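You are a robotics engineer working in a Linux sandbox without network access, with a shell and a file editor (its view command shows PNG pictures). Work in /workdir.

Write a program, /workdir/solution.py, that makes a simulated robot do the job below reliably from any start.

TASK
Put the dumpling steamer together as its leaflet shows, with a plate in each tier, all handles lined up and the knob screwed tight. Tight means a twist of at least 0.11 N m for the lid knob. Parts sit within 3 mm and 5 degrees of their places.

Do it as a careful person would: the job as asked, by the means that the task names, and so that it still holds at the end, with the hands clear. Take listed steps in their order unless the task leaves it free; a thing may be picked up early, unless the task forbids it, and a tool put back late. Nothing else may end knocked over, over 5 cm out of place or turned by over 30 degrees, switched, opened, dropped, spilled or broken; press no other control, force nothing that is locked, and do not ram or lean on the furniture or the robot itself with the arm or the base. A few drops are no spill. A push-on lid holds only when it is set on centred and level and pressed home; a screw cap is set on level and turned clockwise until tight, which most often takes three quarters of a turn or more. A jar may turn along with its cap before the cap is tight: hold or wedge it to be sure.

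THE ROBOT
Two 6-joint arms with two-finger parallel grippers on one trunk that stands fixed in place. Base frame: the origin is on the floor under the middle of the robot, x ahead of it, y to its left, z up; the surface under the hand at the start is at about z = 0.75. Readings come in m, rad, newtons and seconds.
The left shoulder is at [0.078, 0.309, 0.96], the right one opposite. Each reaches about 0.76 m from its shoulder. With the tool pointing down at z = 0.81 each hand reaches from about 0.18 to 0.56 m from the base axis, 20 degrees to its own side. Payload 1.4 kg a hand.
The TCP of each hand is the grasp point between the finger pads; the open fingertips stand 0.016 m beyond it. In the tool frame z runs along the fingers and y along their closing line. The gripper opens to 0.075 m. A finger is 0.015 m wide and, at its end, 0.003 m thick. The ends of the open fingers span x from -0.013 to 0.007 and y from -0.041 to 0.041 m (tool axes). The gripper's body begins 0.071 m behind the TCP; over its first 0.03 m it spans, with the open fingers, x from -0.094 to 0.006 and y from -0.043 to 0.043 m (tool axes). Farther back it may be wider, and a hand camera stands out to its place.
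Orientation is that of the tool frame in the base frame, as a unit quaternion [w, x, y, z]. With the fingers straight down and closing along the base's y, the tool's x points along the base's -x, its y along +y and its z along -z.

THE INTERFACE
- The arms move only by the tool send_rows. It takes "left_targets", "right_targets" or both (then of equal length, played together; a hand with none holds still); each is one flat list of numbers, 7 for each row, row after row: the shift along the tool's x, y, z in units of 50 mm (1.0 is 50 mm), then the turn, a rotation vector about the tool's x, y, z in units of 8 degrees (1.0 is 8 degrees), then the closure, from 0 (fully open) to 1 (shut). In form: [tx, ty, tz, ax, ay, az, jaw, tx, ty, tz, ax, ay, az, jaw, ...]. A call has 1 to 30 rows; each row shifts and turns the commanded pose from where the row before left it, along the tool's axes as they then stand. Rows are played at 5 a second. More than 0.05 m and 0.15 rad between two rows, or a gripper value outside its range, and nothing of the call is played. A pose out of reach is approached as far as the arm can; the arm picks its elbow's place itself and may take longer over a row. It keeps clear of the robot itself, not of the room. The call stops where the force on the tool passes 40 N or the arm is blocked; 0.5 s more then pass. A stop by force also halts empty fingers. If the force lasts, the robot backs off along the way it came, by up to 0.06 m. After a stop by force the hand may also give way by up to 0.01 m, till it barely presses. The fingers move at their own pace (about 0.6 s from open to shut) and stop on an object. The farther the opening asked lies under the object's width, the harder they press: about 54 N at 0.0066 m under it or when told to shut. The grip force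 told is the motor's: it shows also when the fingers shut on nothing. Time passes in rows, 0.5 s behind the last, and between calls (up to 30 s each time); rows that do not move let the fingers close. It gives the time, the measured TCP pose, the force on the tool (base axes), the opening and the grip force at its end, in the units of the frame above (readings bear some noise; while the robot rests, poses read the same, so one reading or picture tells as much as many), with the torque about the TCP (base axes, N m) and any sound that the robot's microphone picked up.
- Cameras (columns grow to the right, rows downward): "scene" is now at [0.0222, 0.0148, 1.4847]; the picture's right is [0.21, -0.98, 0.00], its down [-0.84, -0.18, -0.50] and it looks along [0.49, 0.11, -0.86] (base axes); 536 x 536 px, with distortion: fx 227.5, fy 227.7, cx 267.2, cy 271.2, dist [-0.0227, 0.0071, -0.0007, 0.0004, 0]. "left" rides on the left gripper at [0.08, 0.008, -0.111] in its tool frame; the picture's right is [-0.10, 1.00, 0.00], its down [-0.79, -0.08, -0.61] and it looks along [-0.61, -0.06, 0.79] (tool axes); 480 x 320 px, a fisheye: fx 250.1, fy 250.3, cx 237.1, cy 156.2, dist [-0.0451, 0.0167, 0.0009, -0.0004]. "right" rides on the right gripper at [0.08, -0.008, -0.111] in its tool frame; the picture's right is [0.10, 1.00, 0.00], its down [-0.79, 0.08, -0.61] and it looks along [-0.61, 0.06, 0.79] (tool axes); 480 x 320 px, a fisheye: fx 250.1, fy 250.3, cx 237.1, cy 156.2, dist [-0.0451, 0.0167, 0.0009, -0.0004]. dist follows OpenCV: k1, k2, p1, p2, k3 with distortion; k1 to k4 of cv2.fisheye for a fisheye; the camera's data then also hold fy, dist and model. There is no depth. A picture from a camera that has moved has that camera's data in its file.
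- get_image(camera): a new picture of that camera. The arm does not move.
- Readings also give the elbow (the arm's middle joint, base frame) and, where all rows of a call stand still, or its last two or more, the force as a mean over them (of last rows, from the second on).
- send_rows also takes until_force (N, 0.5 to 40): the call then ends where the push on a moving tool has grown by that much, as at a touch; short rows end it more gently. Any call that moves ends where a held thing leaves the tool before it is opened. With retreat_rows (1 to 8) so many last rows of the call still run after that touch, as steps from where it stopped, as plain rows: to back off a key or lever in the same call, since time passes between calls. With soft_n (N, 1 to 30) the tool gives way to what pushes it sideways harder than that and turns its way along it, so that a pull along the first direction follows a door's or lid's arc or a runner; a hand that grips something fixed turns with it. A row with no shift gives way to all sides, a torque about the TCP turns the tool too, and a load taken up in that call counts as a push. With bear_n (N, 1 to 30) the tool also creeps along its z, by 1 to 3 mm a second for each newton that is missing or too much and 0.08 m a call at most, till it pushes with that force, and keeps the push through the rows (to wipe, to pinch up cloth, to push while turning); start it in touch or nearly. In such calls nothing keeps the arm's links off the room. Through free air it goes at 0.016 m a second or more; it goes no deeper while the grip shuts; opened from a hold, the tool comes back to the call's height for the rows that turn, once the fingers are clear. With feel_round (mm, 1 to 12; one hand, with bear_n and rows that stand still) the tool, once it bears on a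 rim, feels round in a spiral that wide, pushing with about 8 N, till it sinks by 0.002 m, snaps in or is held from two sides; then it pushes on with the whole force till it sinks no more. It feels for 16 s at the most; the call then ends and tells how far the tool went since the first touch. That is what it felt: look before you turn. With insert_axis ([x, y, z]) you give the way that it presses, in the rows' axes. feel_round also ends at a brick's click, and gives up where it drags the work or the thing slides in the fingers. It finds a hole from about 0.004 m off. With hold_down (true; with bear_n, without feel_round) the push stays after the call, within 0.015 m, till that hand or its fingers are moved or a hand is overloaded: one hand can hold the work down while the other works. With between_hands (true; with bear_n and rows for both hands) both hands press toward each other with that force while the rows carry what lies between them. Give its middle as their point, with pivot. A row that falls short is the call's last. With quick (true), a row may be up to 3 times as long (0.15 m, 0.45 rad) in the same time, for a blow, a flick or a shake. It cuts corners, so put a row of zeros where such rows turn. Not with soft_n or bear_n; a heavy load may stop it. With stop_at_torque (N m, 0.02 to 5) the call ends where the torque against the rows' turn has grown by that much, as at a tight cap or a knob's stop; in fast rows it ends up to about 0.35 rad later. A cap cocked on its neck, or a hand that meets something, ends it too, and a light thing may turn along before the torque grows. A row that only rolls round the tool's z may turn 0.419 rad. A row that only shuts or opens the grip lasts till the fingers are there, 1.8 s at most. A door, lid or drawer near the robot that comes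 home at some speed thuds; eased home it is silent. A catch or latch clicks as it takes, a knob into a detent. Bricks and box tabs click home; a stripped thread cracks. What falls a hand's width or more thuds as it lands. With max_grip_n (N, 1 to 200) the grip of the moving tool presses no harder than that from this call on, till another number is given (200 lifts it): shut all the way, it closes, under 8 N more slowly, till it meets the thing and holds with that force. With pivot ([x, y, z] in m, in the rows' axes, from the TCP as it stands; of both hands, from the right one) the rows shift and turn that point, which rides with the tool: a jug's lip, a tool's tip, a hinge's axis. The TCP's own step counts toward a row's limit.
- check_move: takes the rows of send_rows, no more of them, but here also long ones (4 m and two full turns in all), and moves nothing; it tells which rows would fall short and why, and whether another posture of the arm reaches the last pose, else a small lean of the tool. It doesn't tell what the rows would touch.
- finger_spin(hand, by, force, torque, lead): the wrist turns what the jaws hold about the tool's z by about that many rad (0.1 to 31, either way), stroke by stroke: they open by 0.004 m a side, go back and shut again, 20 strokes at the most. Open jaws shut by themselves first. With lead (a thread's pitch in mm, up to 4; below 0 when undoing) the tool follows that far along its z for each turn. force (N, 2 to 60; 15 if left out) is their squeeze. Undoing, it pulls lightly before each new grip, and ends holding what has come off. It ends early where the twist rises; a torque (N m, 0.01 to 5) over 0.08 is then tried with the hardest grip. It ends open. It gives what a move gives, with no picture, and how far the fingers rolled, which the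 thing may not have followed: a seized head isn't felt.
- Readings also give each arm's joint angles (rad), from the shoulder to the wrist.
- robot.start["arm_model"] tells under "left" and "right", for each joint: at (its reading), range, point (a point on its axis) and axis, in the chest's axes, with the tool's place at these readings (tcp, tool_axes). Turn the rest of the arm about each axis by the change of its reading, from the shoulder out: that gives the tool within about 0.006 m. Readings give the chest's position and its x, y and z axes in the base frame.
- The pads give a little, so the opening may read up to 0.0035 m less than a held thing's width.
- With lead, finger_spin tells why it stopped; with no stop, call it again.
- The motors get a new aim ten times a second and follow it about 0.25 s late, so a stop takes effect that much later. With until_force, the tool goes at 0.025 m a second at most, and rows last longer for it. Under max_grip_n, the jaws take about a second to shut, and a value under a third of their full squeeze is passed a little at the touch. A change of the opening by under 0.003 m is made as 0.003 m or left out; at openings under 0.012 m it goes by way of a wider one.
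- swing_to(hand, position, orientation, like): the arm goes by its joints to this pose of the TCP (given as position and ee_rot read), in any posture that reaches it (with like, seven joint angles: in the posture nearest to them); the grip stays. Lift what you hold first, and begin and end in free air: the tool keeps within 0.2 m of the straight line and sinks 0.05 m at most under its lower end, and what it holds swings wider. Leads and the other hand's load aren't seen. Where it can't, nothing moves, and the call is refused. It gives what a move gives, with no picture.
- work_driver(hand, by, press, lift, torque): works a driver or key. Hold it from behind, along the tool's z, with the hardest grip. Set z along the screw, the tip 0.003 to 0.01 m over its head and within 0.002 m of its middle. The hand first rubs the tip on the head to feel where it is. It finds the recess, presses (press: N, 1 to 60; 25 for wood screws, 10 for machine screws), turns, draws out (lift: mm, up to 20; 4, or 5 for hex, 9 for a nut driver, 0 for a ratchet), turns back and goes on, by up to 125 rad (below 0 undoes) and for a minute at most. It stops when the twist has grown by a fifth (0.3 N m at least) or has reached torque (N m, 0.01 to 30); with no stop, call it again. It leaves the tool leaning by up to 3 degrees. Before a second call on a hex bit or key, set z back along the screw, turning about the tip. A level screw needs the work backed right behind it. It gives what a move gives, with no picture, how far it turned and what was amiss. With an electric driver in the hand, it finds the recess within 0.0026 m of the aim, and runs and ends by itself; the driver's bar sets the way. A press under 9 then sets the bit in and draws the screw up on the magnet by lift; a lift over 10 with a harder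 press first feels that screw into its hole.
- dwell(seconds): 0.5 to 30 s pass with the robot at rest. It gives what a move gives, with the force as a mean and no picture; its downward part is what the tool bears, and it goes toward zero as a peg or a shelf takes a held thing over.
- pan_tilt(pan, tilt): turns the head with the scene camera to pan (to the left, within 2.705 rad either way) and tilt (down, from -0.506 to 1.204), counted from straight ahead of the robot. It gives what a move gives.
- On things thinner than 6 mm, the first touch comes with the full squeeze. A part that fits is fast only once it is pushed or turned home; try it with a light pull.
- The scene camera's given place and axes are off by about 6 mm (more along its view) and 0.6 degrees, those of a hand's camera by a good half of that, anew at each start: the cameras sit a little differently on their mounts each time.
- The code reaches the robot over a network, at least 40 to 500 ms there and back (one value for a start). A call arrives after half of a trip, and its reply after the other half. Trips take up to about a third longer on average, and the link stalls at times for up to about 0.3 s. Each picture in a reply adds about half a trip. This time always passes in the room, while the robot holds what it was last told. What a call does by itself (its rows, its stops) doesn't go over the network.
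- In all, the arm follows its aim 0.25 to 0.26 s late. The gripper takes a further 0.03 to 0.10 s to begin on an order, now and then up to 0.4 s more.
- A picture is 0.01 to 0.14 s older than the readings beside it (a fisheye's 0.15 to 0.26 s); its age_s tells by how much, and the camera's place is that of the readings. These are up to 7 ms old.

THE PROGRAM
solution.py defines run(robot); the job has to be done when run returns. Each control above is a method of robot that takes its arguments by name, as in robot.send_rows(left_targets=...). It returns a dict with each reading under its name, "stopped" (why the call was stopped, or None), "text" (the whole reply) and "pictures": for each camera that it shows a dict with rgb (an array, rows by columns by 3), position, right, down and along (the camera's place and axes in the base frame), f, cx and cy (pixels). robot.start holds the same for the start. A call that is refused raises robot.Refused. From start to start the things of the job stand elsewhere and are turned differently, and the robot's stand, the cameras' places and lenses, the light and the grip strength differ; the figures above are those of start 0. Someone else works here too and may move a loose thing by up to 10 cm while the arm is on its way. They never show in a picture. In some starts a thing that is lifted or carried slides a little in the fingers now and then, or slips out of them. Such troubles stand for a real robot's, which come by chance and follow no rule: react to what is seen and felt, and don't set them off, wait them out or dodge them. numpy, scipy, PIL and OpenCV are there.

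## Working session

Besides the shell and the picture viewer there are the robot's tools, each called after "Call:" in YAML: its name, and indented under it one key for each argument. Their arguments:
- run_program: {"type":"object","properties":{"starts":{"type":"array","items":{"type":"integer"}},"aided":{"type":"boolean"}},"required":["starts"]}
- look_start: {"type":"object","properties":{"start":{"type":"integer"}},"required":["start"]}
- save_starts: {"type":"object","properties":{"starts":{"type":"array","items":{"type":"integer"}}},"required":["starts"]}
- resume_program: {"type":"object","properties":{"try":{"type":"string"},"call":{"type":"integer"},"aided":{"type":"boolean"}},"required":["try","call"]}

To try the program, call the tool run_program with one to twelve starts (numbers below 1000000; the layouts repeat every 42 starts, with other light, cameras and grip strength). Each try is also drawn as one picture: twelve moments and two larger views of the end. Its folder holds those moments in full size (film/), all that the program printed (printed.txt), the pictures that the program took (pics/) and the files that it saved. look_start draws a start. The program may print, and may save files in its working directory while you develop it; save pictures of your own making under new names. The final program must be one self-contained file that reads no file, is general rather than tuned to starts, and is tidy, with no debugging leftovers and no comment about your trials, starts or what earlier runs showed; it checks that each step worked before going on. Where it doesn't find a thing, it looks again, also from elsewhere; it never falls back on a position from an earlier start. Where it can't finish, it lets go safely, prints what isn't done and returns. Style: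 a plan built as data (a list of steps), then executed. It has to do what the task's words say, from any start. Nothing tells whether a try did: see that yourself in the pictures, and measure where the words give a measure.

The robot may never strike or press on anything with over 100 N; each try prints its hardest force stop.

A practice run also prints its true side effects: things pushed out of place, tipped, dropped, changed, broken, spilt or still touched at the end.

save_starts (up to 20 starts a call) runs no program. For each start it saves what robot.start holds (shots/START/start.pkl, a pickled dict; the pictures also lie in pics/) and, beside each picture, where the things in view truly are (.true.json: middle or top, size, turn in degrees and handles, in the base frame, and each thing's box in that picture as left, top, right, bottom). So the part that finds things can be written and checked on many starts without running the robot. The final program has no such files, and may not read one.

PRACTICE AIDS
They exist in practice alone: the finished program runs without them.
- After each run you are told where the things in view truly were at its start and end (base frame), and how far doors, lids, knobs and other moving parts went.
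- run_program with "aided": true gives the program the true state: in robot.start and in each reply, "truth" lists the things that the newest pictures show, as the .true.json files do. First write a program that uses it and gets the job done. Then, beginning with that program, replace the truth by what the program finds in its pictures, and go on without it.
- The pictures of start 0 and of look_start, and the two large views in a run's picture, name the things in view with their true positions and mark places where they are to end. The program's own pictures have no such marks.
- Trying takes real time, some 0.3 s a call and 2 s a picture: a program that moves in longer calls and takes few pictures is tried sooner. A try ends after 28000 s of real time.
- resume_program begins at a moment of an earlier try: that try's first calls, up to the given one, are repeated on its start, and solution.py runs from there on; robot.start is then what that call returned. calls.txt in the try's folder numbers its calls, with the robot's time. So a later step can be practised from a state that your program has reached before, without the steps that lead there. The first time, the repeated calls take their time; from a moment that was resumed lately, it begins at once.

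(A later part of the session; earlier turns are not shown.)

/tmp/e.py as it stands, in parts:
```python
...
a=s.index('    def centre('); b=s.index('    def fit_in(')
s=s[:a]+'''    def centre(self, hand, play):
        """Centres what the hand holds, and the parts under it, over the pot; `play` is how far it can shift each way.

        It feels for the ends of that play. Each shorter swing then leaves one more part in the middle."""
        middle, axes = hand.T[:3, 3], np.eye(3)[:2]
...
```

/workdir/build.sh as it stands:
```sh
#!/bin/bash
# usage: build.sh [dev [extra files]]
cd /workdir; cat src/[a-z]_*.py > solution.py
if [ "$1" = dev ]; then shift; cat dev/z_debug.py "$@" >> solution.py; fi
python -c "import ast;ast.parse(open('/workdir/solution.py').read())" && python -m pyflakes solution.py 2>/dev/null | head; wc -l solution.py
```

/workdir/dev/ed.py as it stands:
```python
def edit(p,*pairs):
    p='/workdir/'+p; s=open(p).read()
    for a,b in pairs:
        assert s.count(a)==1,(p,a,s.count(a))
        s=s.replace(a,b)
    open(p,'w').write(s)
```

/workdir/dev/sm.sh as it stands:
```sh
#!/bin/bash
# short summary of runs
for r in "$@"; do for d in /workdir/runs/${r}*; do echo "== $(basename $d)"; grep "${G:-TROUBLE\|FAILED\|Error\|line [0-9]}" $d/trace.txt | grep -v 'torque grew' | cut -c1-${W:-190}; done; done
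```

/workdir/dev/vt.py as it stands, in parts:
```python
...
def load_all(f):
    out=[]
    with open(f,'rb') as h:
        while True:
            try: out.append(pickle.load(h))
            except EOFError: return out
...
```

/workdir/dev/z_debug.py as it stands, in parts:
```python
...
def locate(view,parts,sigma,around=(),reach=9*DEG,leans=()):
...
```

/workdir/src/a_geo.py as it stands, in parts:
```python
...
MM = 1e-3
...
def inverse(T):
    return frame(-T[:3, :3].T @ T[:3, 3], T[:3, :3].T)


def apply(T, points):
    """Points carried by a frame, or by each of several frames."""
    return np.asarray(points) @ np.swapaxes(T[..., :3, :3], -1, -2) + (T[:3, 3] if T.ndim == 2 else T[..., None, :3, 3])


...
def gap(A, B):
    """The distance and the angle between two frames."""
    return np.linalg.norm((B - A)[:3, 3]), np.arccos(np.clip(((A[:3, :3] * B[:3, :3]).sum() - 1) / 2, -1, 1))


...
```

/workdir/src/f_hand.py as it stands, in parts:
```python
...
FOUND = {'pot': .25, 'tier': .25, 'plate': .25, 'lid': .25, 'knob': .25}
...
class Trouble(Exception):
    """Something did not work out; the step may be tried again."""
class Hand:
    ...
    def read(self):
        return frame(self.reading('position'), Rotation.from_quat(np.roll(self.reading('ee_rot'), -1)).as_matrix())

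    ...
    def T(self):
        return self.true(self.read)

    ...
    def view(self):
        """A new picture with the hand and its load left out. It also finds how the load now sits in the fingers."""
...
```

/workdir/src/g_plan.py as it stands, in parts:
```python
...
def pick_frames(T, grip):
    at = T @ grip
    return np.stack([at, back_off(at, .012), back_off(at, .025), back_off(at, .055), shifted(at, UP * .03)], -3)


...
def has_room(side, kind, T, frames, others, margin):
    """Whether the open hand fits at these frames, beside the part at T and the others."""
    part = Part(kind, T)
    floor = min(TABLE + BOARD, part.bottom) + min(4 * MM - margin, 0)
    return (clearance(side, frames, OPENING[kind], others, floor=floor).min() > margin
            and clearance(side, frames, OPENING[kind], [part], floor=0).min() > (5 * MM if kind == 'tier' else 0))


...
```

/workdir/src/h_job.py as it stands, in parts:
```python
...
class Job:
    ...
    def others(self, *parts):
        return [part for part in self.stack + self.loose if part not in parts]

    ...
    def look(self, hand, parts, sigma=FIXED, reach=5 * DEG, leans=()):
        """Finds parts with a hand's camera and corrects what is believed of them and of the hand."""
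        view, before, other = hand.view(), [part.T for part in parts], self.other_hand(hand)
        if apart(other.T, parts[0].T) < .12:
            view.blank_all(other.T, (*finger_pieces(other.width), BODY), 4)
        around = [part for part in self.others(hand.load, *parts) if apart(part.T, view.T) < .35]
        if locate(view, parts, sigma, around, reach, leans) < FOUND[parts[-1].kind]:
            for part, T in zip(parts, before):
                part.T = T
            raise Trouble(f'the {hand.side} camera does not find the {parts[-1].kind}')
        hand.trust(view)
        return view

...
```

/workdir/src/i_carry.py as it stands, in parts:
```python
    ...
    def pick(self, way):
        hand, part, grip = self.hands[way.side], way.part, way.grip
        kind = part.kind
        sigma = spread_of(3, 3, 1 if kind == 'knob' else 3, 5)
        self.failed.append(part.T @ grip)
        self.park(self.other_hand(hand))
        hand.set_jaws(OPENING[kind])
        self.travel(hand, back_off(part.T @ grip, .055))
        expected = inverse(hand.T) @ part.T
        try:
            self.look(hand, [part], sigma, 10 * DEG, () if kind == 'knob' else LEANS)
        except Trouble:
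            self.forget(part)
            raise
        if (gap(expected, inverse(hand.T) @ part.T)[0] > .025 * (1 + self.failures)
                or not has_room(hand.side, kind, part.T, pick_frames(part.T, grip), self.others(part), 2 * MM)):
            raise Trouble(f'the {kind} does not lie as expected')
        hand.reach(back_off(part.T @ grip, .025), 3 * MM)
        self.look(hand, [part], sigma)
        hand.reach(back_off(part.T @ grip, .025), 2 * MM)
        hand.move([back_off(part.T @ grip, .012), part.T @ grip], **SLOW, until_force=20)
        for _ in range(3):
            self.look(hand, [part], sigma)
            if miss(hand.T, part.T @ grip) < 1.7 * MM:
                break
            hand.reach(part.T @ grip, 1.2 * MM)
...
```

View /tmp/c.png

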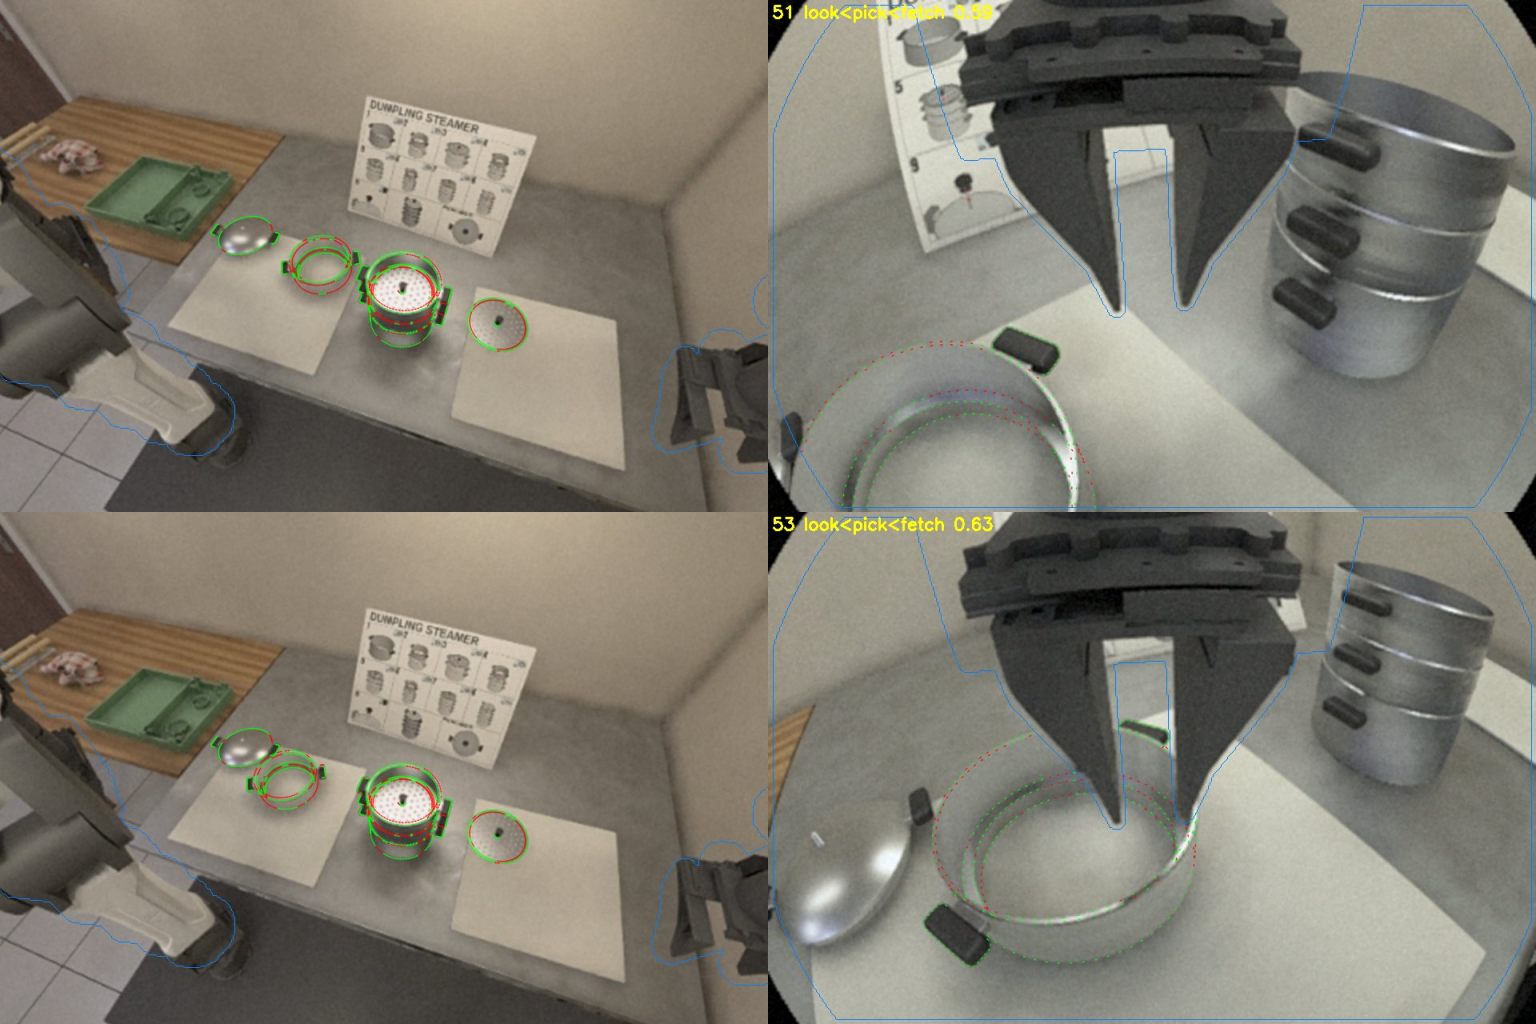

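```bash
cd /workdir && sed -n '1110,$p' runs/037_start36/trace.txt | grep "KNOB\|STROKE\|TROUBLE\|CENTRE" | cut -c1-220; grep STROKEPLAN runs/037*/trace.txt | cut -c1-120; python - <<'EOF'
exec(open('/workdir/dev/vt.py').read())
C=load_all('/workdir/runs/037_start36/calls.pkl')
for i in (677,678,682,683,684):
    n,k,r,w=C[i]; print(i+1,w,{a:b for a,b in k.items() if 'targets' not in a}); print('  ',[ (a,r[a]) for a in r if a.startswith('left') and ('joint' in a or 'force' in a or 'torque' in a or 'position' in a)], r.get('right_contact_force'))
EOF
```

```text
1153.9 c702 STROKEPLAN 8 30.000000000000004 [ 20.0 -50.0]
1159.6 c705 KNOB 30.8 screwed 1341 TRUE knob z 32 rel yaw 44 lid [0.535, 0.168, 0.958] yaw -91.0 tilt 0
1164.2 c710 KNOB 30.9 screwed 1341 TRUE knob z 32 rel yaw 44 lid [0.535, 0.168, 0.958] yaw -91.0 tilt 0
1166.7 c712 KNOB 31.1 screwed 1341 TRUE knob z 32 rel yaw 44 lid [0.535, 0.168, 0.958] yaw -91.0 tilt 0
1169.4 c714 KNOB 31.0 screwed 1341 TRUE knob z 32 rel yaw 44 lid [0.535, 0.168, 0.958] yaw -91.0 tilt 0
1172.6 c716 KNOB 31.3 screwed 1341 TRUE knob z 32 rel yaw 44 lid [0.534, 0.168, 0.958] yaw -91.0 tilt 0
1186.8 c719 TROUBLE the left hand stopped in row 30 (left hand): the torque grew by the amount asked; the commanded pose is now the measured one play<move<stroke
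1187.8 c720 STROKE 57 True
1190.9 c722 KNOB 31.3 screwed 1398 TRUE knob z 32 rel yaw 349 lid [0.537, 0.167, 0.958] yaw -93.0 tilt 0
1195.7 c725 TROUBLE the left hand stopped in row 3 (left hand): the torque grew by the amount asked; the commanded pose is now the measured one play<move<stroke
1196.7 c726 STROKE 0 True
1208.4 c733 STROKEPLAN 8 30.000000000000004 [ 20.0 -50.0]
1219.9 c737 KNOB 30.8 screwed 1398 TRUE knob z 32 rel yaw 348 lid [0.537, 0.167, 0.958] yaw -92.0 tilt 0
1221.7 c739 KNOB 31.0 screwed 1398 TRUE knob z 32 rel yaw 348 lid [0.537, 0.167, 0.958] yaw -92.0 tilt 0
1224.1 c741 KNOB 31.2 screwed 1398 TRUE knob z 32 rel yaw 348 lid [0.537, 0.167, 0.958] yaw -92.0 tilt 0
1225.8 c743 KNOB 31.2 screwed 1398 TRUE knob z 32 rel yaw 348 lid [0.537, 0.167, 0.958] yaw -92.0 tilt 0
1339.8 c829 CENTRE t(2,0) t(3,1) t(4,1) l(6,1) k(6,1) pot [0.531, 0.166] -> t(2,1) t(3,2) t(3,3) l(4,4) k(4,4) pot [0.531, 0.166] | t(2,1;-1) t(3,2;-2) t(3,3;-3) l(4,4;-2) k(4,4;-12) pot [0.531, 0.166] -91.0
runs/037_start18/trace.txt: 855.9 c490 STROKEPLAN 13 29.99999999999999 [ 40.0 -80.0]
runs/037_start18/trace.txt:1134.6 c586 STROKEPLAN 13 24.99999999999999 [ 40.0 -80.0]
runs/037_start29/trace.txt:1015.3 c621 STROKEPLAN 7 29.99999999999999 [ 10.0 -50.0]
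runs/037_start29/trace.txt:1067.7 c650 STROKEPLAN 7 29.99999999999999 [ 10.0 -50.0]
runs/037_start29/trace.txt:1112.1 c672 STROKEPLAN 7 29.99999999999999 [ 10.0 -50.0]
runs/037_start29/trace.txt:1159.9 c698 STROKEPLAN 7 29.99999999999999 [ 10.0 -50.0]
runs/037_start29/trace.txt:1201.3 c717 STROKEPLAN 7 29.99999999999999 [ 10.0 -50.0]
runs/037_start36/trace.txt: 829.0 c540 STROKEPLAN 8 30.000000000000004 [ 20.0 -50.0]
runs/037_start36/trace.txt:1153.9 c702 STROKEPLAN 8 30.000000000000004 [ 20.0 -50.0]
runs/037_start36/trace.txt:1208.4 c733 STROKEPLAN 8 30.000000000000004 [ 20.0 -50.0]
runs/037_start7/trace.txt: 861.3 c489 STROKEPLAN 12 29.99999999999999 [ 30.0 -80.0]
runs/037_start7/trace.txt:1216.1 c630 STROKEPLAN 12 29.99999999999999 [ 30.0 -80.0]
678 play<set_jaws<grip_knob<stroke {'max_grip_n': 25}
   [('left_position', [0.5303, 0.1659, 0.9963]), ('left_contact_force', [2.9, -1.3, 2.9]), ('left_mean force', [0.97, 0.14, -0.34]), ('left_ft_torque', [0.06, 0.1, -0.02]), ('left_grip_force', 22.1), ('left_joint angles', [0.339, 0.641, 0.0, 0.939, 1.141, 1.897, 0.599]), ("left joints allow a turn about the tool's z of", [2.793, -1.396])] [-0.3, 0.4, -0.2]
679 play<move<stroke<screw_knob {'stop_at_torque': 0.25}
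   [('left_position', [0.5334, 0.1739, 0.9967]), ('left_contact_force', [-5.0, 0.3, -0.5]), ('left_ft_torque', [0.17, -0.21, 0.03]), ('left_grip_force', 22.7), ('left_joint angles', [0.204, 0.693, 0.0, 0.84, 1.222, 1.251, -0.625]), ("left joints allow a turn about the tool's z of", [1.396, -2.793])] [-0.6, -0.2, 0.4]
683 play<move<reach<grip_knob {}
   [('left_position', [0.5325, 0.1656, 0.9943]), ('left_contact_force', [4.2, -0.7, 1.1]), ('left_ft_torque', [-0.01, 0.05, 0.01]), ('left_grip_force', 0.0), ('left_joint angles', [0.335, 0.654, 0.0, 0.923, 1.145, 1.888, 0.597]), ("left joints allow a turn about the tool's z of", [2.793, -1.396])] [0.7, -0.8, -0.6]
684 play<set_jaws<grip_knob<stroke {'max_grip_n': 25}
   [('left_position', [0.532, 0.1662, 0.9957]), ('left_contact_force', [-4.3, 2.3, 0.2]), ('left_mean force', [-1.32, 0.81, -0.17]), ('left_ft_torque', [0.0, -0.13, 0.01]), ('left_grip_force', 22.4), ('left_joint angles', [0.335, 0.653, 0.0, 0.922, 1.148, 1.894, 0.597]), ("left joints allow a turn about the tool's z of", [2.793, -1.396])] [0.2, -0.4, -0.2]
685 play<move<stroke<screw_knob {'stop_at_torque': 0.25}
   [('left_position', [0.5319, 0.1712, 0.9973]), ('left_contact_force', [0.5, 0.0, 0.6]), ('left_ft_torque', [0.04, 0.06, 0.03]), ('left_grip_force', 23.4), ('left_joint angles', [0.244, 0.572, 0.0, 1.054, 1.011, 1.456, -0.182]), ("left joints allow a turn about the tool's z of", [1.92, -2.269])] [4.0, 1.3, 1.1]
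```

```bash
cd /workdir && sed -n '/STEP straighten/,$p' runs/037_start36/trace.txt | grep "CREEP\|centre<str" | grep -v "creep<" | cut -c1-200 | head -40
```

```text
1232.3 c747 left centre<straighten n1 to [535 170 999] off [-11.4   2.4   1.8] 2.1 F [-6.1  0.5 -0.6] Tz 0.03 
1235.5 c748 left centre<straighten n1 to [521 169 998] off [8.4 1.8 1.2] 1.7 F [ 4.8 -1.7  0.3] Tz -0.05 
1240.8 c752   CREEP [534.7 168.3] [532.9 168.4] t(2,0) t(3,1) t(5,1) l(7,0) k(8,0) pot [0.531, 0.166]
1245.9 c756   CREEP [522.2 168.3] [522.6 167.9] t(2,0) t(3,1) t(1,1) l(-1,1) k(-1,1) pot [0.531, 0.166]
1250.8 c760   CREEP [530.5 168.3] [530.7 168.3] t(2,0) t(3,1) t(4,0) l(6,0) k(6,0) pot [0.531, 0.166]
1255.1 c764   CREEP [526.4 168.3] [526.7 169.5] t(2,0) t(3,1) t(4,0) l(2,1) k(2,1) pot [0.531, 0.166]
1259.0 c768   CREEP [527.4 168.3] [527.0 169.1] t(2,0) t(3,1) t(4,1) l(2,1) k(2,1) pot [0.531, 0.166]
1261.2 c769 left centre<straighten n1 to [527 176 998] off [-0.3 -8.7  0.8] 1.5 F [ 2.0 -3.5  0.9] Tz 0.04 
1264.3 c770 left centre<straighten n1 to [528 163 998] off [-0.0 11.5  0.5] 1.5 F [-3.7  4.0 -2.0] Tz -0.07 
1270.0 c774   CREEP [527.4 177.8] [527.8 176.3] t(2,0) t(3,2) t(3,3) l(3,6) k(3,6) pot [0.531, 0.166]
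1275.1 c778   CREEP [527.4 165.3] [527.4 166.3] t(2,0) t(3,2) t(3,3) l(3,1) k(3,0) pot [0.531, 0.166]
1278.7 c781   CREEP [527.4 173.6] [527.2 173.3] t(2,0) t(3,2) t(3,3) l(2,4) k(2,4) pot [0.531, 0.166]
1281.8 c784   CREEP [527.4 169.5] [527.3 169.1] t(2,0) t(3,2) t(3,3) l(3,3) k(3,3) pot [0.531, 0.166]
1285.7 c788   CREEP [527.4 170.5] [527.2 169.5] t(2,0) t(3,2) t(3,3) l(3,3) k(3,3) pot [0.531, 0.166]
1287.6 c789 left centre<straighten n1 to [535 170 998] off [-9.3  3.8  0.8] 1.9 F [-9.0  1.7 -1.4] Tz 0.09 
1290.8 c790 left centre<straighten n1 to [520 169 998] off [9.7 2.8 1.3] 1.7 F [ 5.2 -0.7  1.2] Tz -0.01 
1296.5 c794   CREEP [535.0 170.5] [533.4 170.1] t(2,0) t(4,1) t(5,1) l(8,1) k(8,1) pot [0.531, 0.166]
1301.8 c798   CREEP [522.5 170.5] [523.4 170.4] t(2,0) t(4,1) t(2,2) l(0,3) k(0,3) pot [0.531, 0.166]
1306.5 c802   CREEP [530.8 170.5] [530.4 170.5] t(2,0) t(4,1) t(4,2) l(6,2) k(6,2) pot [0.531, 0.166]
1310.8 c806   CREEP [526.7 170.5] [526.6 170.4] t(2,0) t(4,1) t(4,2) l(2,3) k(2,3) pot [0.531, 0.166]
1314.7 c810   CREEP [527.7 170.5] [527.7 171.3] t(2,0) t(4,1) t(4,2) l(3,3) k(3,3) pot [0.531, 0.166]
1316.9 c811 left centre<straighten n1 to [528 178 999] off [ 0.5 -9.5  1.6] 2.2 F [ 3.4 -3.8  1.7] Tz 0.07 
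1320.0 c812 left centre<straighten n1 to [528 164 997] off [ 0.9 10.3 -0.1] 1.2 F [-13.9   5.3  -4.7] Tz -0.06 
1325.3 c816   CREEP [527.7 178.3] [527.4 176.7] t(2,1) t(3,2) t(3,4) l(3,6) k(3,7) pot [0.531, 0.166]
1330.2 c820   CREEP [527.7 165.8] [527.9 167.1] t(2,1) t(3,2) t(3,3) l(4,2) k(4,1) pot [0.531, 0.166]
1334.7 c824   CREEP [527.7 174.1] [527.1 173.9] t(2,1) t(3,2) t(3,3) l(2,5) k(2,5) pot [0.531, 0.166]
1338.8 c828   CREEP [527.7 170.0] [528.0 169.9] t(2,1) t(3,2) t(3,3) l(4,4) k(4,4) pot [0.531, 0.166]
1339.8 c829   CREEP [527.7 171.0] [527.8 170.7] t(2,1) t(3,2) t(3,3) l(4,4) k(4,4) pot [0.531, 0.166]
```

```bash
cd /workdir && for d in runs/03[1-7]_*; do echo "== $(basename $d)"; grep CENTRE $d/trace.txt | sed 's/.*-> //; s/pot \[[^]]*\]//g' | cut -c1-150; done
```

```text
== 031_start16
t(1,-2) p(1,-4) 
t(1,-1) p(1,-3) t(1,-2) p(1,-2) 
== 031_start24
t(0,0) p(0,-1) 
== 031_start6
t(1,-1) p(1,-3) 
t(1,1) p(2,-1) t(3,1) p(3,2) 
t(1,1) p(2,-1) t(3,2) p(3,3) t(5,2) p(5,3) 
t(1,1) t(2,-1) p(1,1) t(1,0) l(2,0) k(2,0) 
t(1,1) t(2,0) t(3,0) l(4,1) k(4,1) 
== 031_start9
t(1,0) p(3,-1) 
t(1,-1) p(2,-2) t(1,0) p(1,1) 
t(1,-1) t(1,-2) p(1,-1) t(2,-2) p(1,-1) 
t(1,-1) t(0,1) t(0,1) l(-1,1) k(-1,1) 
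== 032_start6
t(1,1) p(1,-1) t(1,-1) p(0,1) t(1,1) p(2,1) l(1,0) k(1,0)  | t(1,1;0) t(1,-1;1) t(1,1;0) l(1,0;0) k(1,0;-83)  -90.0
== 033_start15
t(0,0) p(1,2)  | t(0,0;0)  -88.0
t(0,-1) p(1,0) t(0,1) p(0,-1)  | t(0,-1;-1) t(0,1;-1)  -88.0
t(0,0) p(1,1) t(1,0) p(3,-2) t(1,0) p(1,1)  | t(0,0;-1) t(1,0;-1) t(1,0;-1)  -88.0
== 033_start16
t(1,0) p(0,0)  | t(1,0;0)  -90.0
t(1,-1) p(0,0) t(0,1) p(0,-1)  | t(1,-1;0) t(0,1;2)  -90.0
t(1,-1) p(1,1) t(2,0) p(3,-1) t(1,-1) p(1,0)  | t(1,-1;1) t(2,0;-1) t(1,-1;-2)  -90.0
t(0,-1) t(0,-3) t(0,-1) l(0,-1) k(0,-1)  | t(0,-1;2) t(0,-3;2) t(0,-1;2) l(0,-1;1) k(0,-1;24)  -90.0
== 033_start24
t(1,-1) p(2,1)  | t(1,-1;-1)  -81.0
t(0,-1) p(1,1) t(1,0) p(1,1)  | t(0,-1;0) t(1,0;0)  -81.0
t(1,-1) p(2,0) t(2,-1) p(3,-1) t(2,-2) p(2,-1)  | t(1,-1;0) t(2,-1;-1) t(2,-2;-2)  -81.0
t(0,0) t(0,0) t(1,1) l(1,1) k(1,1)  | t(0,0;0) t(0,0;0) t(1,1;-1) l(1,1;0) k(1,1;-85)  -82.0
== 033_start36
t(0,0) p(0,1)  | t(0,0;0)  -90.0
t(0,-1) p(1,1)  | t(0,-1;0)  -90.0
t(-1,-2) p(0,-1) t(-1,0) p(-1,-1)  | t(-1,-2;0) t(-1,0;-1)  -90.0
t(-1,-2) t(0,-1) p(1,-3) t(0,-1) p(0,0)  | t(-1,-2;-1) t(0,-1;-1) t(0,-1;-1)  -90.0
== 034_start15
t(2,0) t(3,-1) p(2,-1) t(3,0) l(3,-1) k(3,-1)  | t(2,0;-1) t(3,-1;-1) t(3,0;-3) l(3,-1;-2) k(3,-1;75)  -88.0
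== 035_start15
== 036_start15
t(-1,-1) p(0,0) t(-1,-3) t(-2,-1) l(-1,0) k(-1,0)  | t(-1,-1;-1) t(-1,-3;-1) t(-2,-1;-1) l(-1,0;-2) k(-1,0;76)  -88.0
== 037_start18
t(0,1) p(1,0)  | t(0,1;-1)  -92.0
t(0,0) p(1,-1) t(0,0) p(1,0)  | t(0,0;0) t(0,0;0)  -92.0
t(1,-1) p(2,-2) t(1,1) p(1,1) t(1,1) p(1,0)  | t(1,-1;0) t(1,1;0) t(1,1;0)  -92.0
t(1,-1) t(3,-2) t(3,-2) l(3,-2) k(3,-2)  | t(1,-1;1) t(3,-2;1) t(3,-2;-1) l(3,-2;0) k(3,-2;-47)  -92.0
== 037_start22
t(1,0) p(1,0)  | t(1,0;0)  -90.0
== 037_start29
t(1,1) p(0,2)  | t(1,1;0)  -93.0
t(0,-1) p(-1,-1) t(0,-1) p(-1,-2)  | t(0,-1;0) t(0,-1;1)  -93.0
t(0,-1) t(0,0) p(0,0) t(1,-1) p(-1,-1)  | t(0,-1;0) t(0,0;1) t(1,-1;0)  -93.0
== 037_start32
t(1,1) p(1,-1)  | t(1,1;0)  -90.0
t(0,-2) p(2,-2) t(1,-2) p(1,0)  | t(0,-2;0) t(1,-2;0)  -90.0
t(1,-2) p(2,-2) t(1,0) p(0,1) t(0,-1) p(0,-2)  | t(1,-2;0) t(1,0;2) t(0,-1;2)  -90.0
== 037_start36
t(0,0) p(1,-1)  | t(0,0;0)  -90.0
t(0,-1) p(2,-2) t(0,0) p(0,1)  | t(0,-1;0) t(0,0;0)  -91.0
t(1,-1) p(3,-2) t(2,1) p(3,1) t(2,1) p(1,0)  | t(1,-1;0) t(2,1;1) t(2,1;1)  -91.0
t(2,1) t(3,2) t(3,3) l(4,4) k(4,4)  | t(2,1;-1) t(3,2;-2) t(3,3;-3) l(4,4;-2) k(4,4;-12)  -91.0
== 037_start7
t(0,1) p(0,0)  | t(0,1;0)  -81.0
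t(1,0) p(2,1) t(0,1) p(1,2)  | t(1,0;0) t(0,1;1)  -81.0
t(2,0) p(3,1) t(2,1) p(2,3) t(1,0) p(1,-1)  | t(2,0;1) t(2,1;1) t(1,0;0)  -81.0
t(0,-2) t(-1,-1) t(0,-2) l(0,-1) k(0,-1)  | t(0,-2;1) t(-1,-1;-1) t(0,-2;-1) l(0,-1;-1) k(0,-1;71)  -79.0
```

```bash
cd /workdir && cat > /tmp/p.py <<'EOF'
exec(open('dev/ed.py').read())
edit('src/h_job.py',('''        if locate(view, parts, sigma, around, reach, leans) < FOUND[parts[-1].kind]:
''','''        score = locate(view, parts, sigma, around, reach, leans)
        strayed = np.linalg.norm(apply(view.T, view.pivot) - hand.T[:3, 3])
        if score < FOUND[parts[-1].kind] or strayed > .025 + .01 * self.failures:
'''),("camera does not find the {parts[-1].kind}')","camera does not find the {parts[-1].kind} where it is expected')"))
edit('src/i_carry.py',('''        expected = inverse(hand.T) @ part.T
''',''),('''        if (gap(expected, inverse(hand.T) @ part.T)[0] > .025 * (1 + self.failures)
                or not has_room(hand.side, kind, part.T, pick_frames(part.T, grip), self.others(part), 2 * MM)):
            raise Trouble(f'the {kind} does not lie as expected')
''','''        if not has_room(hand.side, kind, part.T, pick_frames(part.T, grip), self.others(part), 2 * MM):
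            raise Trouble(f'there is no room to take the {kind}')
'''))
EOF
python /tmp/p.py; python - <<'EOF'
exec(open('/workdir/dev/vt.py').read())
import os
r=[]
for d in sorted(glob.glob('/workdir/runs/03[1-7]_*')):
    if not os.path.exists(d+'/cases.pkl'): continue
    for c in load_all(d+'/cases.pkl'):
        if c['who'].startswith('look'): r.append((np.linalg.norm(apply(c['T2'],c['pivot'])-apply(c['T'],c['pivot']))/MM,c['q'],c['who'],d[-11:],c['pic']))
print(len(r))
for x in sorted(r)[::-1][:10]: print(x)
EOF
./build.sh dev
```

```text
1241
(np.float64(49.51121614361022), np.float64(0.5878334238794352), 'look<pick<fetch', '037_start32', 51)
(np.float64(29.54720962871615), np.float64(0.21405510001827893), 'look<pick<fetch', '/031_start6', 26)
(np.float64(29.414946286766796), np.float64(0.6344634631929824), 'look<pick<fetch', '037_start32', 53)
(np.float64(28.77247781204747), np.float64(0.1564762090950516), 'look<pick<fetch', '033_start36', 21)
(np.float64(20.952443344170693), np.float64(0.23732609046359984), 'look<pick<fetch', '037_start22', 20)
(np.float64(17.42211608546518), np.float64(0.5516882660587196), 'look<fit_in<add', '/031_start9', 42)
(np.float64(16.142674334507625), np.float64(0.7723515995572184), 'look<pick<fetch', '033_start15', 20)
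(np.float64(14.2819902338094), np.float64(0.5959858303636864), 'look<read_stack<inspect', '/031_start9', 17)
(np.float64(13.944030571813782), np.float64(0.5448880434503479), 'look<read_stack<inspect', '037_start18', 18)
(np.float64(13.839051553661152), np.float64(0.6811328586349473), 'look<pick<fetch', '/031_start9', 19)
2164 solution.py
```

Call:
run_program:
  starts: [22,29,32,11,31,38]
  aided: true

```text
start 22: the program ran to its end; ended at 1634 s after 952 calls; force stops 1, the hardest at 40 N; side effects: none; picture: runs/039_start22/film.png
truly, at the start (base frame, m): steamer pot middle [0.525, 0.068, 0.785], turned -90.0 degrees; steamer tier middle [0.44, 0.31, 0.784], turned -64.0 degrees; perforated plate middle [0.401, -0.137, 0.77], turned -121.0 degrees; steamer tier middle [0.61, 0.304, 0.784], turned -64.0 degrees; perforated plate middle [0.589, -0.163, 0.77], turned -94.0 degrees; steamer tier middle [0.447, 0.5, 0.784], turned -64.0 degrees; perforated plate middle [0.405, -0.378, 0.77], turned -111.0 degrees; steamer lid middle [0.617, 0.494, 0.78], turned -64.0 degrees; lid knob middle [0.585, -0.338, 0.77], turned 89.0 degrees; plate board middle [0.502, -0.24, 0.754], turned -94.0 degrees; tier board middle [0.529, 0.402, 0.754], turned -92.0 degrees
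truly, at the end (base frame, m): steamer pot middle [0.521, 0.063, 0.785], turned -88.0 degrees; steamer tier middle [0.524, 0.064, 0.878], turned -88.0 degrees; steamer tier middle [0.525, 0.063, 0.92], turned -89.0 degrees; steamer tier middle [0.522, 0.064, 0.836], turned -87.0 degrees; steamer lid middle [0.525, 0.064, 0.958], turned -88.0 degrees; lid knob middle [0.525, 0.064, 0.98], turned 85.0 degrees; plate board middle [0.502, -0.24, 0.754], turned -94.0 degrees
straighten the stack: the left hand stopped in row 2 (left hand): the force on the tool passed its limit at 40 N (the readings are from after the stop); the commanded pose is now the measured one
time 1634.0 calls 952 pics 165 cpu 180

start 29: the program ran to its end; ended at 1413 s after 811 calls; force stops 0; side effects: none; picture: runs/039_start29/film.png
truly, at the start (base frame, m): steamer pot middle [0.52, 0.114, 0.785], turned -93.0 degrees; steamer tier middle [0.415, 0.34, 0.784], turned -62.0 degrees; perforated plate middle [0.38, -0.136, 0.77], turned -14.0 degrees; steamer tier middle [0.585, 0.34, 0.784], turned -62.0 degrees; perforated plate middle [0.621, -0.117, 0.77], turned -140.0 degrees; steamer tier middle [0.415, 0.53, 0.784], turned -62.0 degrees; perforated plate middle [0.379, -0.345, 0.77], turned 111.0 degrees; steamer lid middle [0.585, 0.53, 0.78], turned -62.0 degrees; lid knob middle [0.518, -0.266, 0.77], turned -43.0 degrees; plate board middle [0.499, -0.197, 0.754], turned -87.0 degrees; tier board middle [0.5, 0.435, 0.754], turned -90.0 degrees
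truly, at the end (base frame, m): steamer pot middle [0.525, 0.114, 0.785], turned -93.0 degrees; steamer tier middle [0.526, 0.114, 0.836], turned -94.0 degrees; steamer tier middle [0.527, 0.114, 0.878], turned -94.0 degrees; steamer tier middle [0.528, 0.114, 0.92], turned -93.0 degrees; steamer lid middle [0.528, 0.116, 0.958], turned -92.0 degrees; lid knob middle [0.528, 0.116, 0.98], turned -48.0 degrees; plate board middle [0.499, -0.197, 0.754], turned -87.0 degrees; tier board middle [0.5, 0.435, 0.754], turned -90.0 degrees
time 1412.7 calls 811 pics 137 cpu 121

start 32: the program ran to its end; ended at 1281 s after 755 calls; force stops 0; side effects: none; picture: runs/039_start32/film.png
truly, at the start (base frame, m): steamer pot middle [0.425, 0.118, 0.785], turned -90.0 degrees; steamer tier middle [0.315, 0.34, 0.784], turned -62.0 degrees; perforated plate middle [0.285, -0.101, 0.77], turned 118.0 degrees; steamer tier middle [0.485, 0.34, 0.784], turned -62.0 degrees; perforated plate middle [0.475, -0.092, 0.77], turned 114.0 degrees; steamer tier middle [0.293, 0.586, 0.784], turned 28.0 degrees; perforated plate middle [0.44, -0.293, 0.77], turned 61.0 degrees; steamer lid middle [0.528, 0.585, 0.779], turned -85.0 degrees; lid knob middle [0.576, 0.105, 0.762], turned -56.0 degrees; tier board middle [0.4, 0.435, 0.754], turned -90.0 degrees; plate board middle [0.405, -0.192, 0.754], turned -89.0 degrees
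truly, at the end (base frame, m): steamer pot middle [0.425, 0.119, 0.785], turned -90.0 degrees; steamer tier middle [0.426, 0.116, 0.92], turned -91.0 degrees; steamer tier middle [0.426, 0.116, 0.878], turned -93.0 degrees; steamer tier middle [0.426, 0.117, 0.836], turned 90.0 degrees; steamer lid middle [0.426, 0.117, 0.958], turned -91.0 degrees; lid knob middle [0.426, 0.117, 0.98], turned -75.0 degrees; plate board middle [0.405, -0.192, 0.754], turned -89.0 degrees; tier board middle [0.4, 0.435, 0.754], turned -90.0 degrees
plate in the third tier: the left hand has no free way
time 1280.5 calls 755 pics 132 cpu 133

start 11: the program ran to its end; ended at 129 s after 87 calls; force stops 0; side effects: none; picture: runs/039_start11/film.png
truly, at the start (base frame, m): steamer pot middle [0.461, 0.166, 0.785], turned -90.0 degrees; steamer tier middle [0.365, 0.39, 0.784], turned -62.0 degrees; perforated plate middle [0.343, -0.051, 0.77], turned -95.0 degrees; steamer tier middle [0.609, 0.426, 0.784], turned 6.0 degrees; perforated plate middle [0.595, -0.048, 0.77], turned -161.0 degrees; steamer tier middle [0.365, 0.58, 0.784], turned -62.0 degrees; perforated plate middle [0.361, -0.212, 0.77], turned -94.0 degrees; steamer lid middle [0.626, 0.618, 0.778], turned 90.0 degrees; lid knob middle [0.468, -0.203, 0.77], turned 161.0 degrees; plate board middle [0.448, -0.136, 0.754], turned -94.0 degrees; tier board middle [0.45, 0.485, 0.754], turned -90.0 degrees
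truly, at the end (base frame, m): steamer pot middle [0.461, 0.166, 0.785], turned -90.0 degrees; steamer tier middle [0.365, 0.39, 0.784], turned -62.0 degrees; perforated plate middle [0.343, -0.051, 0.77], turned -95.0 degrees; steamer tier middle [0.609, 0.426, 0.784], turned 6.0 degrees; perforated plate middle [0.595, -0.048, 0.77], turned -161.0 degrees; steamer tier middle [0.365, 0.58, 0.784], turned -62.0 degrees; perforated plate middle [0.361, -0.212, 0.77], turned -94.0 degrees; steamer lid middle [0.626, 0.618, 0.778], turned 90.0 degrees; lid knob middle [0.468, -0.203, 0.77], turned 161.0 degrees; plate board middle [0.448, -0.136, 0.754], turned -94.0 degrees; tier board middle [0.45, 0.485, 0.754], turned -90.0 degrees
set up the cameras and find the pot: the left hand does not get there
set up the cameras and find the pot: the left hand does not get there
set up the cameras and find the pot: the left hand does not get there
set up the cameras and find the pot: the left hand does not get there
set up the cameras and find the pot: the left hand does not get there
Not done: set up the cameras and find the pot; knob within reach; first tier on the pot; line up its handles; plate in the first tier; second tier; line up its handles; plate in the second tier; third tier; line up its handles; plate in the third tier; lid; line up its handles; knob on the stud; screw the knob tight; straighten the stack; hands clear
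time 129.3 calls 87 pics 20 cpu 19

start 31: the program ran to its end; ended at 137 s after 87 calls; force stops 0; side effects: none; picture: runs/039_start31/film.png
truly, at the start (base frame, m): steamer pot middle [0.475, 0.168, 0.785], turned -90.0 degrees; steamer tier middle [0.365, 0.39, 0.784], turned -62.0 degrees; perforated plate middle [0.358, -0.043, 0.77], turned -86.0 degrees; steamer tier middle [0.535, 0.39, 0.784], turned -62.0 degrees; perforated plate middle [0.593, -0.038, 0.77], turned 161.0 degrees; steamer tier middle [0.365, 0.58, 0.784], turned -62.0 degrees; perforated plate middle [0.406, -0.214, 0.77], turned 167.0 degrees; steamer lid middle [0.592, 0.645, 0.778], turned 4.0 degrees; lid knob middle [0.542, -0.186, 0.77], turned -171.0 degrees; plate board middle [0.445, -0.12, 0.754], turned -86.0 degrees; tier board middle [0.45, 0.485, 0.754], turned -90.0 degrees
truly, at the end (base frame, m): steamer pot middle [0.475, 0.168, 0.785], turned -90.0 degrees; steamer tier middle [0.365, 0.39, 0.784], turned -62.0 degrees; perforated plate middle [0.358, -0.043, 0.77], turned -86.0 degrees; steamer tier middle [0.535, 0.39, 0.784], turned -62.0 degrees; perforated plate middle [0.593, -0.038, 0.77], turned 161.0 degrees; steamer tier middle [0.365, 0.58, 0.784], turned -62.0 degrees; perforated plate middle [0.406, -0.214, 0.77], turned 167.0 degrees; steamer lid middle [0.592, 0.645, 0.778], turned 4.0 degrees; lid knob middle [0.542, -0.186, 0.77], turned -171.0 degrees; tier board middle [0.45, 0.485, 0.754], turned -90.0 degrees; plate board middle [0.445, -0.12, 0.754], turned -86.0 degrees
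set up the cameras and find the pot: the left hand does not get there
set up the cameras and find the pot: the left hand does not get there
set up the cameras and find the pot: the left hand does not get there
set up the cameras and find the pot: the left hand does not get there
set up the cameras and find the pot: the left hand does not get there
Not done: set up the cameras and find the pot; knob within reach; first tier on the pot; line up its handles; plate in the first tier; second tier; line up its handles; plate in the second tier; third tier; line up its handles; plate in the third tier; lid; line up its handles; knob on the stud; screw the knob tight; straighten the stack; hands clear
time 136.7 calls 87 pics 20 cpu 19

start 38: the program ran to its end; ended at 1393 s after 687 calls; force stops 0; side effects: none; picture: runs/039_start38/film.png
truly, at the start (base frame, m): steamer pot middle [0.475, 0.165, 0.785], turned -88.0 degrees; steamer tier middle [0.365, 0.39, 0.784], turned -62.0 degrees; perforated plate middle [0.345, -0.057, 0.77], turned 143.0 degrees; steamer tier middle [0.535, 0.39, 0.784], turned -62.0 degrees; perforated plate middle [0.565, -0.056, 0.77], turned -119.0 degrees; steamer tier middle [0.365, 0.58, 0.784], turned -62.0 degrees; perforated plate middle [0.357, -0.269, 0.77], turned -100.0 degrees; steamer lid middle [0.535, 0.58, 0.78], turned -62.0 degrees; lid knob middle [0.57, -0.188, 0.77], turned -88.0 degrees; plate board middle [0.431, -0.117, 0.754], turned -92.0 degrees; tier board middle [0.45, 0.485, 0.754], turned -90.0 degrees
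truly, at the end (base frame, m): steamer pot middle [0.477, 0.163, 0.785], turned -89.0 degrees; steamer tier middle [0.477, 0.161, 0.878], turned -89.0 degrees; steamer tier middle [0.476, 0.162, 0.92], turned -90.0 degrees; steamer tier middle [0.477, 0.162, 0.836], turned -89.0 degrees; steamer lid middle [0.477, 0.162, 0.958], turned -90.0 degrees; lid knob middle [0.477, 0.162, 0.98], turned -83.0 degrees; plate board middle [0.431, -0.117, 0.754], turned -92.0 degrees; tier board middle [0.45, 0.485, 0.754], turned -90.0 degrees
time 1392.5 calls 687 pics 124 cpu 113
```

```bash
cd /workdir && sed -n 1,34p runs/039_start11/trace.txt | cut -c1-240; G='TROUBLE' dev/sm.sh 039_start22 039_start32 039_start29 039_start38
```

```text
   0.0 c0 STEP set up the cameras and find the pot
   2.0 c2 left jaws 75 -> 75.1 0.0
   5.0 c3 left travel<park n1 to [ 168  551 1019] off [-1.8  1.4 -1.3] 0.2 F [ 0.2 -1.1 -0.7] Tz -0.03 
   5.0 c4 left mount True [-1.9 -1.3  2.7]
   6.0 c5 right jaws 75 -> 75.1 0.0
   7.8 c6 right travel<park n1 to [ 241 -332 1001] off [ 1.4 -1.8  0.9] 0.4 F [-3.2 -1.3 -1.9] Tz 0.00 
   7.8 c7 right mount True [ 2.4  0.9 -3.3]
   7.8 c8 SURVEY stack 0 
   7.8 c8     [637 620 754] lid err [12.0  1.8 -2.0] yaw -0.2 tilt 1.8/5
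   7.8 c8     [ 367 -227  755] plate err [  5.3 -15.0  -2.3] yaw 0.0 tilt 2.5/0
   7.8 c8     [607 -59 754] plate err [ 10.9 -11.3  -3.5] yaw 0.0 tilt 5.1/0
   7.8 c8     [348 -61 755] plate err [ 4.5 -9.8 -2.4] yaw 0.0 tilt 1.1/0
   7.8 c8     [465 159 754] pot err [ 3.7 -7.0  4.5] yaw -0.7 tilt 0.3/0
   7.8 c8     [373 582 755] tier err [ 7.8  1.6 -3.0] yaw 0.7 tilt 0.6/0
   7.8 c8     [373 389 755] tier err [ 7.5 -1.3 -3.1] yaw 0.6 tilt 0.8/0
   7.8 c8     [624 425 754] tier err [14.0 -1.4 -4.1] yaw -0.6 tilt 1.4/0
   7.8 c8     [ 483 -220  754] knob err [ 14.5 -17.0  -4.0] yaw 0.0 tilt 0.0/0
  13.7 c9 right travel<prepare n1 to [ 357 -221  849] off [-6.7  3.7 -0.7] 0.6 F [ 1.3 -0.4  0.2] Tz -0.04 
  13.7 c10   pic4 prepare<attempt<attempt q 0.70 (86+29) moved 19.3 5.9 plate err [-1.4 -3.0 -3.0] yaw 0.0 tilt 1.8/0 [0.3s]
  13.7 c10     bias [ 0.9 -1.5  1.9] [-1.0 -1.7  0.0]
  17.8 c11   TEXT ['left hand out of reach, approached as far as the arm can: row 15 (row 15: joint 4 at its end (1 is at the shoulder); short by 0.009 m and 0.052 rad)']
  17.8 c11 left travel<prepare n1 to [445 590 931] off [-195.6  -30.2   63.3] 62.7 F [3.3 1.7 1.9] Tz 0.06 
  18.6 c12   TEXT ['left hand out of reach, approached as far as the arm can: row 1 (row 1: joint 4 at its end (1 is at the shoulder); short by 0.016 m and 0.07 rad)']
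  18.6 c12 left travel<prepare n1 to [449 590 928] off [-191.9  -30.4   59.5] 61.3 F [10.6  7.0  2.4] Tz 0.05 
  19.5 c13   TEXT ['left hand out of reach, approached as far as the arm can: row 1 (row 1: joint 4 at its end (1 is at the shoulder); short by 0.015 m and 0.07 rad)']
  19.5 c13 left travel<prepare n1 to [452 588 928] off [-189.0  -31.9   59.7] 60.1 F [-0.7 -0.2 -0.1] Tz 0.02 
  19.5 c13 TROUBLE the left hand does not get there travel<prepare<attempt
  20.3 c14 left jaws 75 -> 75.1 0.0
  21.3 c15   TEXT ['left hand out of reach, approached as far as the arm can: row 2 (row 2: joint 4 at its end (1 is at the shoulder); short by 0.009 m and 0.0 rad)']
  21.3 c15 left recover<attempt n1 to [449 590 932] off [  3.8  -2.2 -35.5] 0.3 F [-0.1 -1.4 -1.0] Tz 0.04 
  22.1 c16 right jaws 75 -> 75.1 0.1
  23.7 c17 right recover<attempt n1 to [ 347 -228  890] off [ 3.4 -1.2  1.4] 0.5 F [-0.2  1.4 -0.7] Tz -0.04 
  25.6 c19 left jaws 75 -> 75.1 0.2
  29.7 c20 left travel<park n1 to [ 168  550 1017] off [-1.9  0.0 -3.0] 0.3 F [1.2 1.2 1.4] Tz -0.02 
== 039_start22
1281.5 c755 TROUBLE the left hand stopped in row 2 (left hand): the force on the tool passed its limit at 40 N (the readings are from after the stop); the commanded pose is now the measured 
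== 039_start32
 509.8 c326 TROUBLE the left hand has no free way travel<pick<fetch
== 039_start29
== 039_start38
```

```bash
cd /workdir && sed -n 1,112p src/e_arm.py
```

```text
# ---------------------------------------------------------------- reach and room of an arm

SIGN = {'left': 1, 'right': -1}
JOINT_LOW = np.array([-2.58, -1.535, .035, -1.535, .035, -2.059])
JOINT_HIGH = np.array([3.02, 2.059, 3.054, 1.535, 3.106, 2.059])
SHOULDER = np.array([.06, .3, .96])
UPPER_ARM, FOREARM, CRANK = .264, np.hypot(.245, .06), np.arctan2(.06, .245)
ARM_RADIUS = .045
DOWN = np.diag([-1., 1., -1.])
TRUNK = np.array([.165, .44, .865])    # the arms keep out of what lies behind, within and below this corner


class Room:
    """What limits the arms sideways: a wall on the table's right, and low things beyond its left edge."""
    wall = -.44    # until it is measured
    table_width, beyond_height = 1.2, .08

    @classmethod
    def distance(cls, points):
        y, z = points[..., 1] - cls.wall, points[..., 2] - TABLE
        return np.minimum(y, np.maximum(cls.table_width - y, z - cls.beyond_height))


def tool(p, yaw, tilt):
    """A tool frame whose fingers point down, leaning by `tilt` toward the heading `yaw`, and close level."""
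    return frame(p, rot(UP * yaw) @ rot([0, -tilt, 0]) @ DOWN)


def joints(side, T):
    """The six joint angles for tool frames; out of reach, the elbow's angle falls below its range."""
    sign, R = SIGN[side], T[..., :3, :3]
    wrist = T[..., :3, 3] + R @ WRIST - SHOULDER * [1, sign, 1]
    swing = np.arctan2(wrist[..., 1], wrist[..., 0])
    out = np.stack([np.cos(swing), np.sin(swing), 0 * swing], -1)
    axes = np.stack([out, np.cross(UP, out), 0 * out + UP], -2) @ R @ DOWN
    pitch = np.arctan2(axes[..., 0, 2], axes[..., 2, 2])
    ahead = np.hypot(wrist[..., 0], wrist[..., 1]) - .02 + .074 * np.sin(pitch)
    above = wrist[..., 2] + .074 * np.cos(pitch)
    stretch = (ahead ** 2 + above ** 2 - UPPER_ARM ** 2 - FOREARM ** 2) / (2 * UPPER_ARM * FOREARM)
    bend = np.arccos(np.clip(stretch, -1, 1))
    shoulder = np.arctan2(ahead, above) - np.arctan2(FOREARM * np.sin(bend), UPPER_ARM + FOREARM * np.cos(bend))
    elbow = bend + CRANK + 2 * np.minimum(1 - stretch, 0)
    return np.stack([-sign * swing, shoulder, elbow, pitch - shoulder - elbow + np.pi,
                     np.pi / 2 - sign * np.arcsin(np.clip(axes[..., 1, 2], -1, 1)),
                     sign * np.arctan2(axes[..., 1, 0], axes[..., 1, 1])], -1)


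def tool_at(side, q):
    """The tool frame for six joint angles."""
    sign = SIGN[side]
    T = level(SHOULDER * [1, sign, 1], -sign * q[0])
    for offset, turn in (((.02, 0, 0), (0, q[1], 0)), (UP * UPPER_ARM, (0, q[2] - CRANK, 0)),
                         (UP * FOREARM, (0, q[3] + CRANK - np.pi, 0)), (UP * -.074, (sign * (q[4] - np.pi / 2), 0, 0))):
        T = T @ frame(offset, rot(turn))
    return T @ frame(R=rot(UP * sign * q[5]) @ DOWN) @ frame(-WRIST)


def joint_room(side, T):
    """For tool frames: the least room (rad) that any joint has left; a nearly straight elbow counts double."""
    q = joints(side, T)
    return np.minimum(np.minimum(q - JOINT_LOW, JOINT_HIGH - q).min(-1), (q[..., 2] - CRANK - .3) / 2)


def along_arm(side, T, upper, fore):
    """For tool frames: the points that lie these shares along the upper arm and along the forearm."""
    swing, shoulder, elbow = np.moveaxis(joints(side, T)[..., None, :3], -1, 0)
    ahead = .02 + upper * UPPER_ARM * np.sin(shoulder) + fore * FOREARM * np.sin(shoulder + elbow - CRANK)
    above = upper * UPPER_ARM * np.cos(shoulder) + fore * FOREARM * np.cos(shoulder + elbow - CRANK)
    return (np.stack([ahead * np.cos(swing), -ahead * np.sin(swing), above], -1) + SHOULDER) * [1, SIGN[side], 1]


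def forearm(side, T):
    """For tool frames: the middles of balls that cover the forearm and the motor that stands out ahead of the wrist."""
    points, wrist = along_arm(side, T, 1, np.linspace(0, 1, 5)), apply(T, WRIST[None])
    link = points[..., -1:, :] - wrist
    across = np.cross(UP, (points[..., -1:, :] - SHOULDER * [1, SIGN[side], 1]))
    ahead = unit(np.cross(across, link))
    return np.concatenate([points, wrist + .065 * ahead, wrist + .045 * ahead + .6 * link], -2)


def from_body(side, frames, points):
    """How far points, a set for each tool frame, stay from the robot's trunk, column, shoulder and upper arm."""
    box = np.moveaxis(points * [1, SIGN[side], 1] - TRUNK, -1, 0)
    shoulder, elbow = np.split(along_arm(side, frames, np.array([0, 1]), 0), 2, 1)
    share = np.clip(((points - shoulder) * (elbow - shoulder)).sum(-1, keepdims=True) / UPPER_ARM ** 2, 0, 1)
    return np.min([np.linalg.norm(np.maximum(box, 0), axis=0) + np.minimum(box.max(0), 0),
                   np.linalg.norm(points[..., :2], axis=-1) - .02,
                   np.linalg.norm(points - SHOULDER * [1, SIGN[side], 1] + UP * .02, axis=-1) - .07,
                   np.linalg.norm(points - shoulder - share * (elbow - shoulder), axis=-1) - ARM_RADIUS], 0)


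@lru_cache
def hand_balls(opening_mm):
    """The hand as balls in the tool's frame: x, y, z, radius."""
    sections = np.array(FINGER)[::-1]
    balls = [(x, 0 + y, -86, 20) for x in (-78, -44, -10) for y in (-28, 28)]
    balls += [(-44, 0, -125, 38), (-44, 0, -166, 42), (80, 0, -111, 24), (92, 0, -127, 20), (40, 0, -115, 14)]
    for z in (16.5, 12, 7, 2, -4, -10, -17, -24, -35, -47, -59, -71):
        x0, x1, thick = (np.interp(z, sections[:, 0], sections[:, i]) for i in (1, 2, 3))
        balls += [(x, side * (opening_mm / 2 + y), z, 0)
                  for side in (1, -1) for x in np.linspace(x0, x1, 3) for y in (0, thick)]
    return np.array(balls) * MM


def clearance(side, frames, opening, parts, load=None, floor=TABLE + BOARD, balls=None):
    """For each tool frame: how far hand, forearm and load stay from the parts, the room, the robot and given balls."""
    own = hand_balls(round(opening / MM))
    if load is not None:
        own = np.vstack([own, np.c_[load, np.zeros(len(load))]])
    points = np.concatenate([apply(frames, own[:, :3]), forearm(side, frames)], 1)
```

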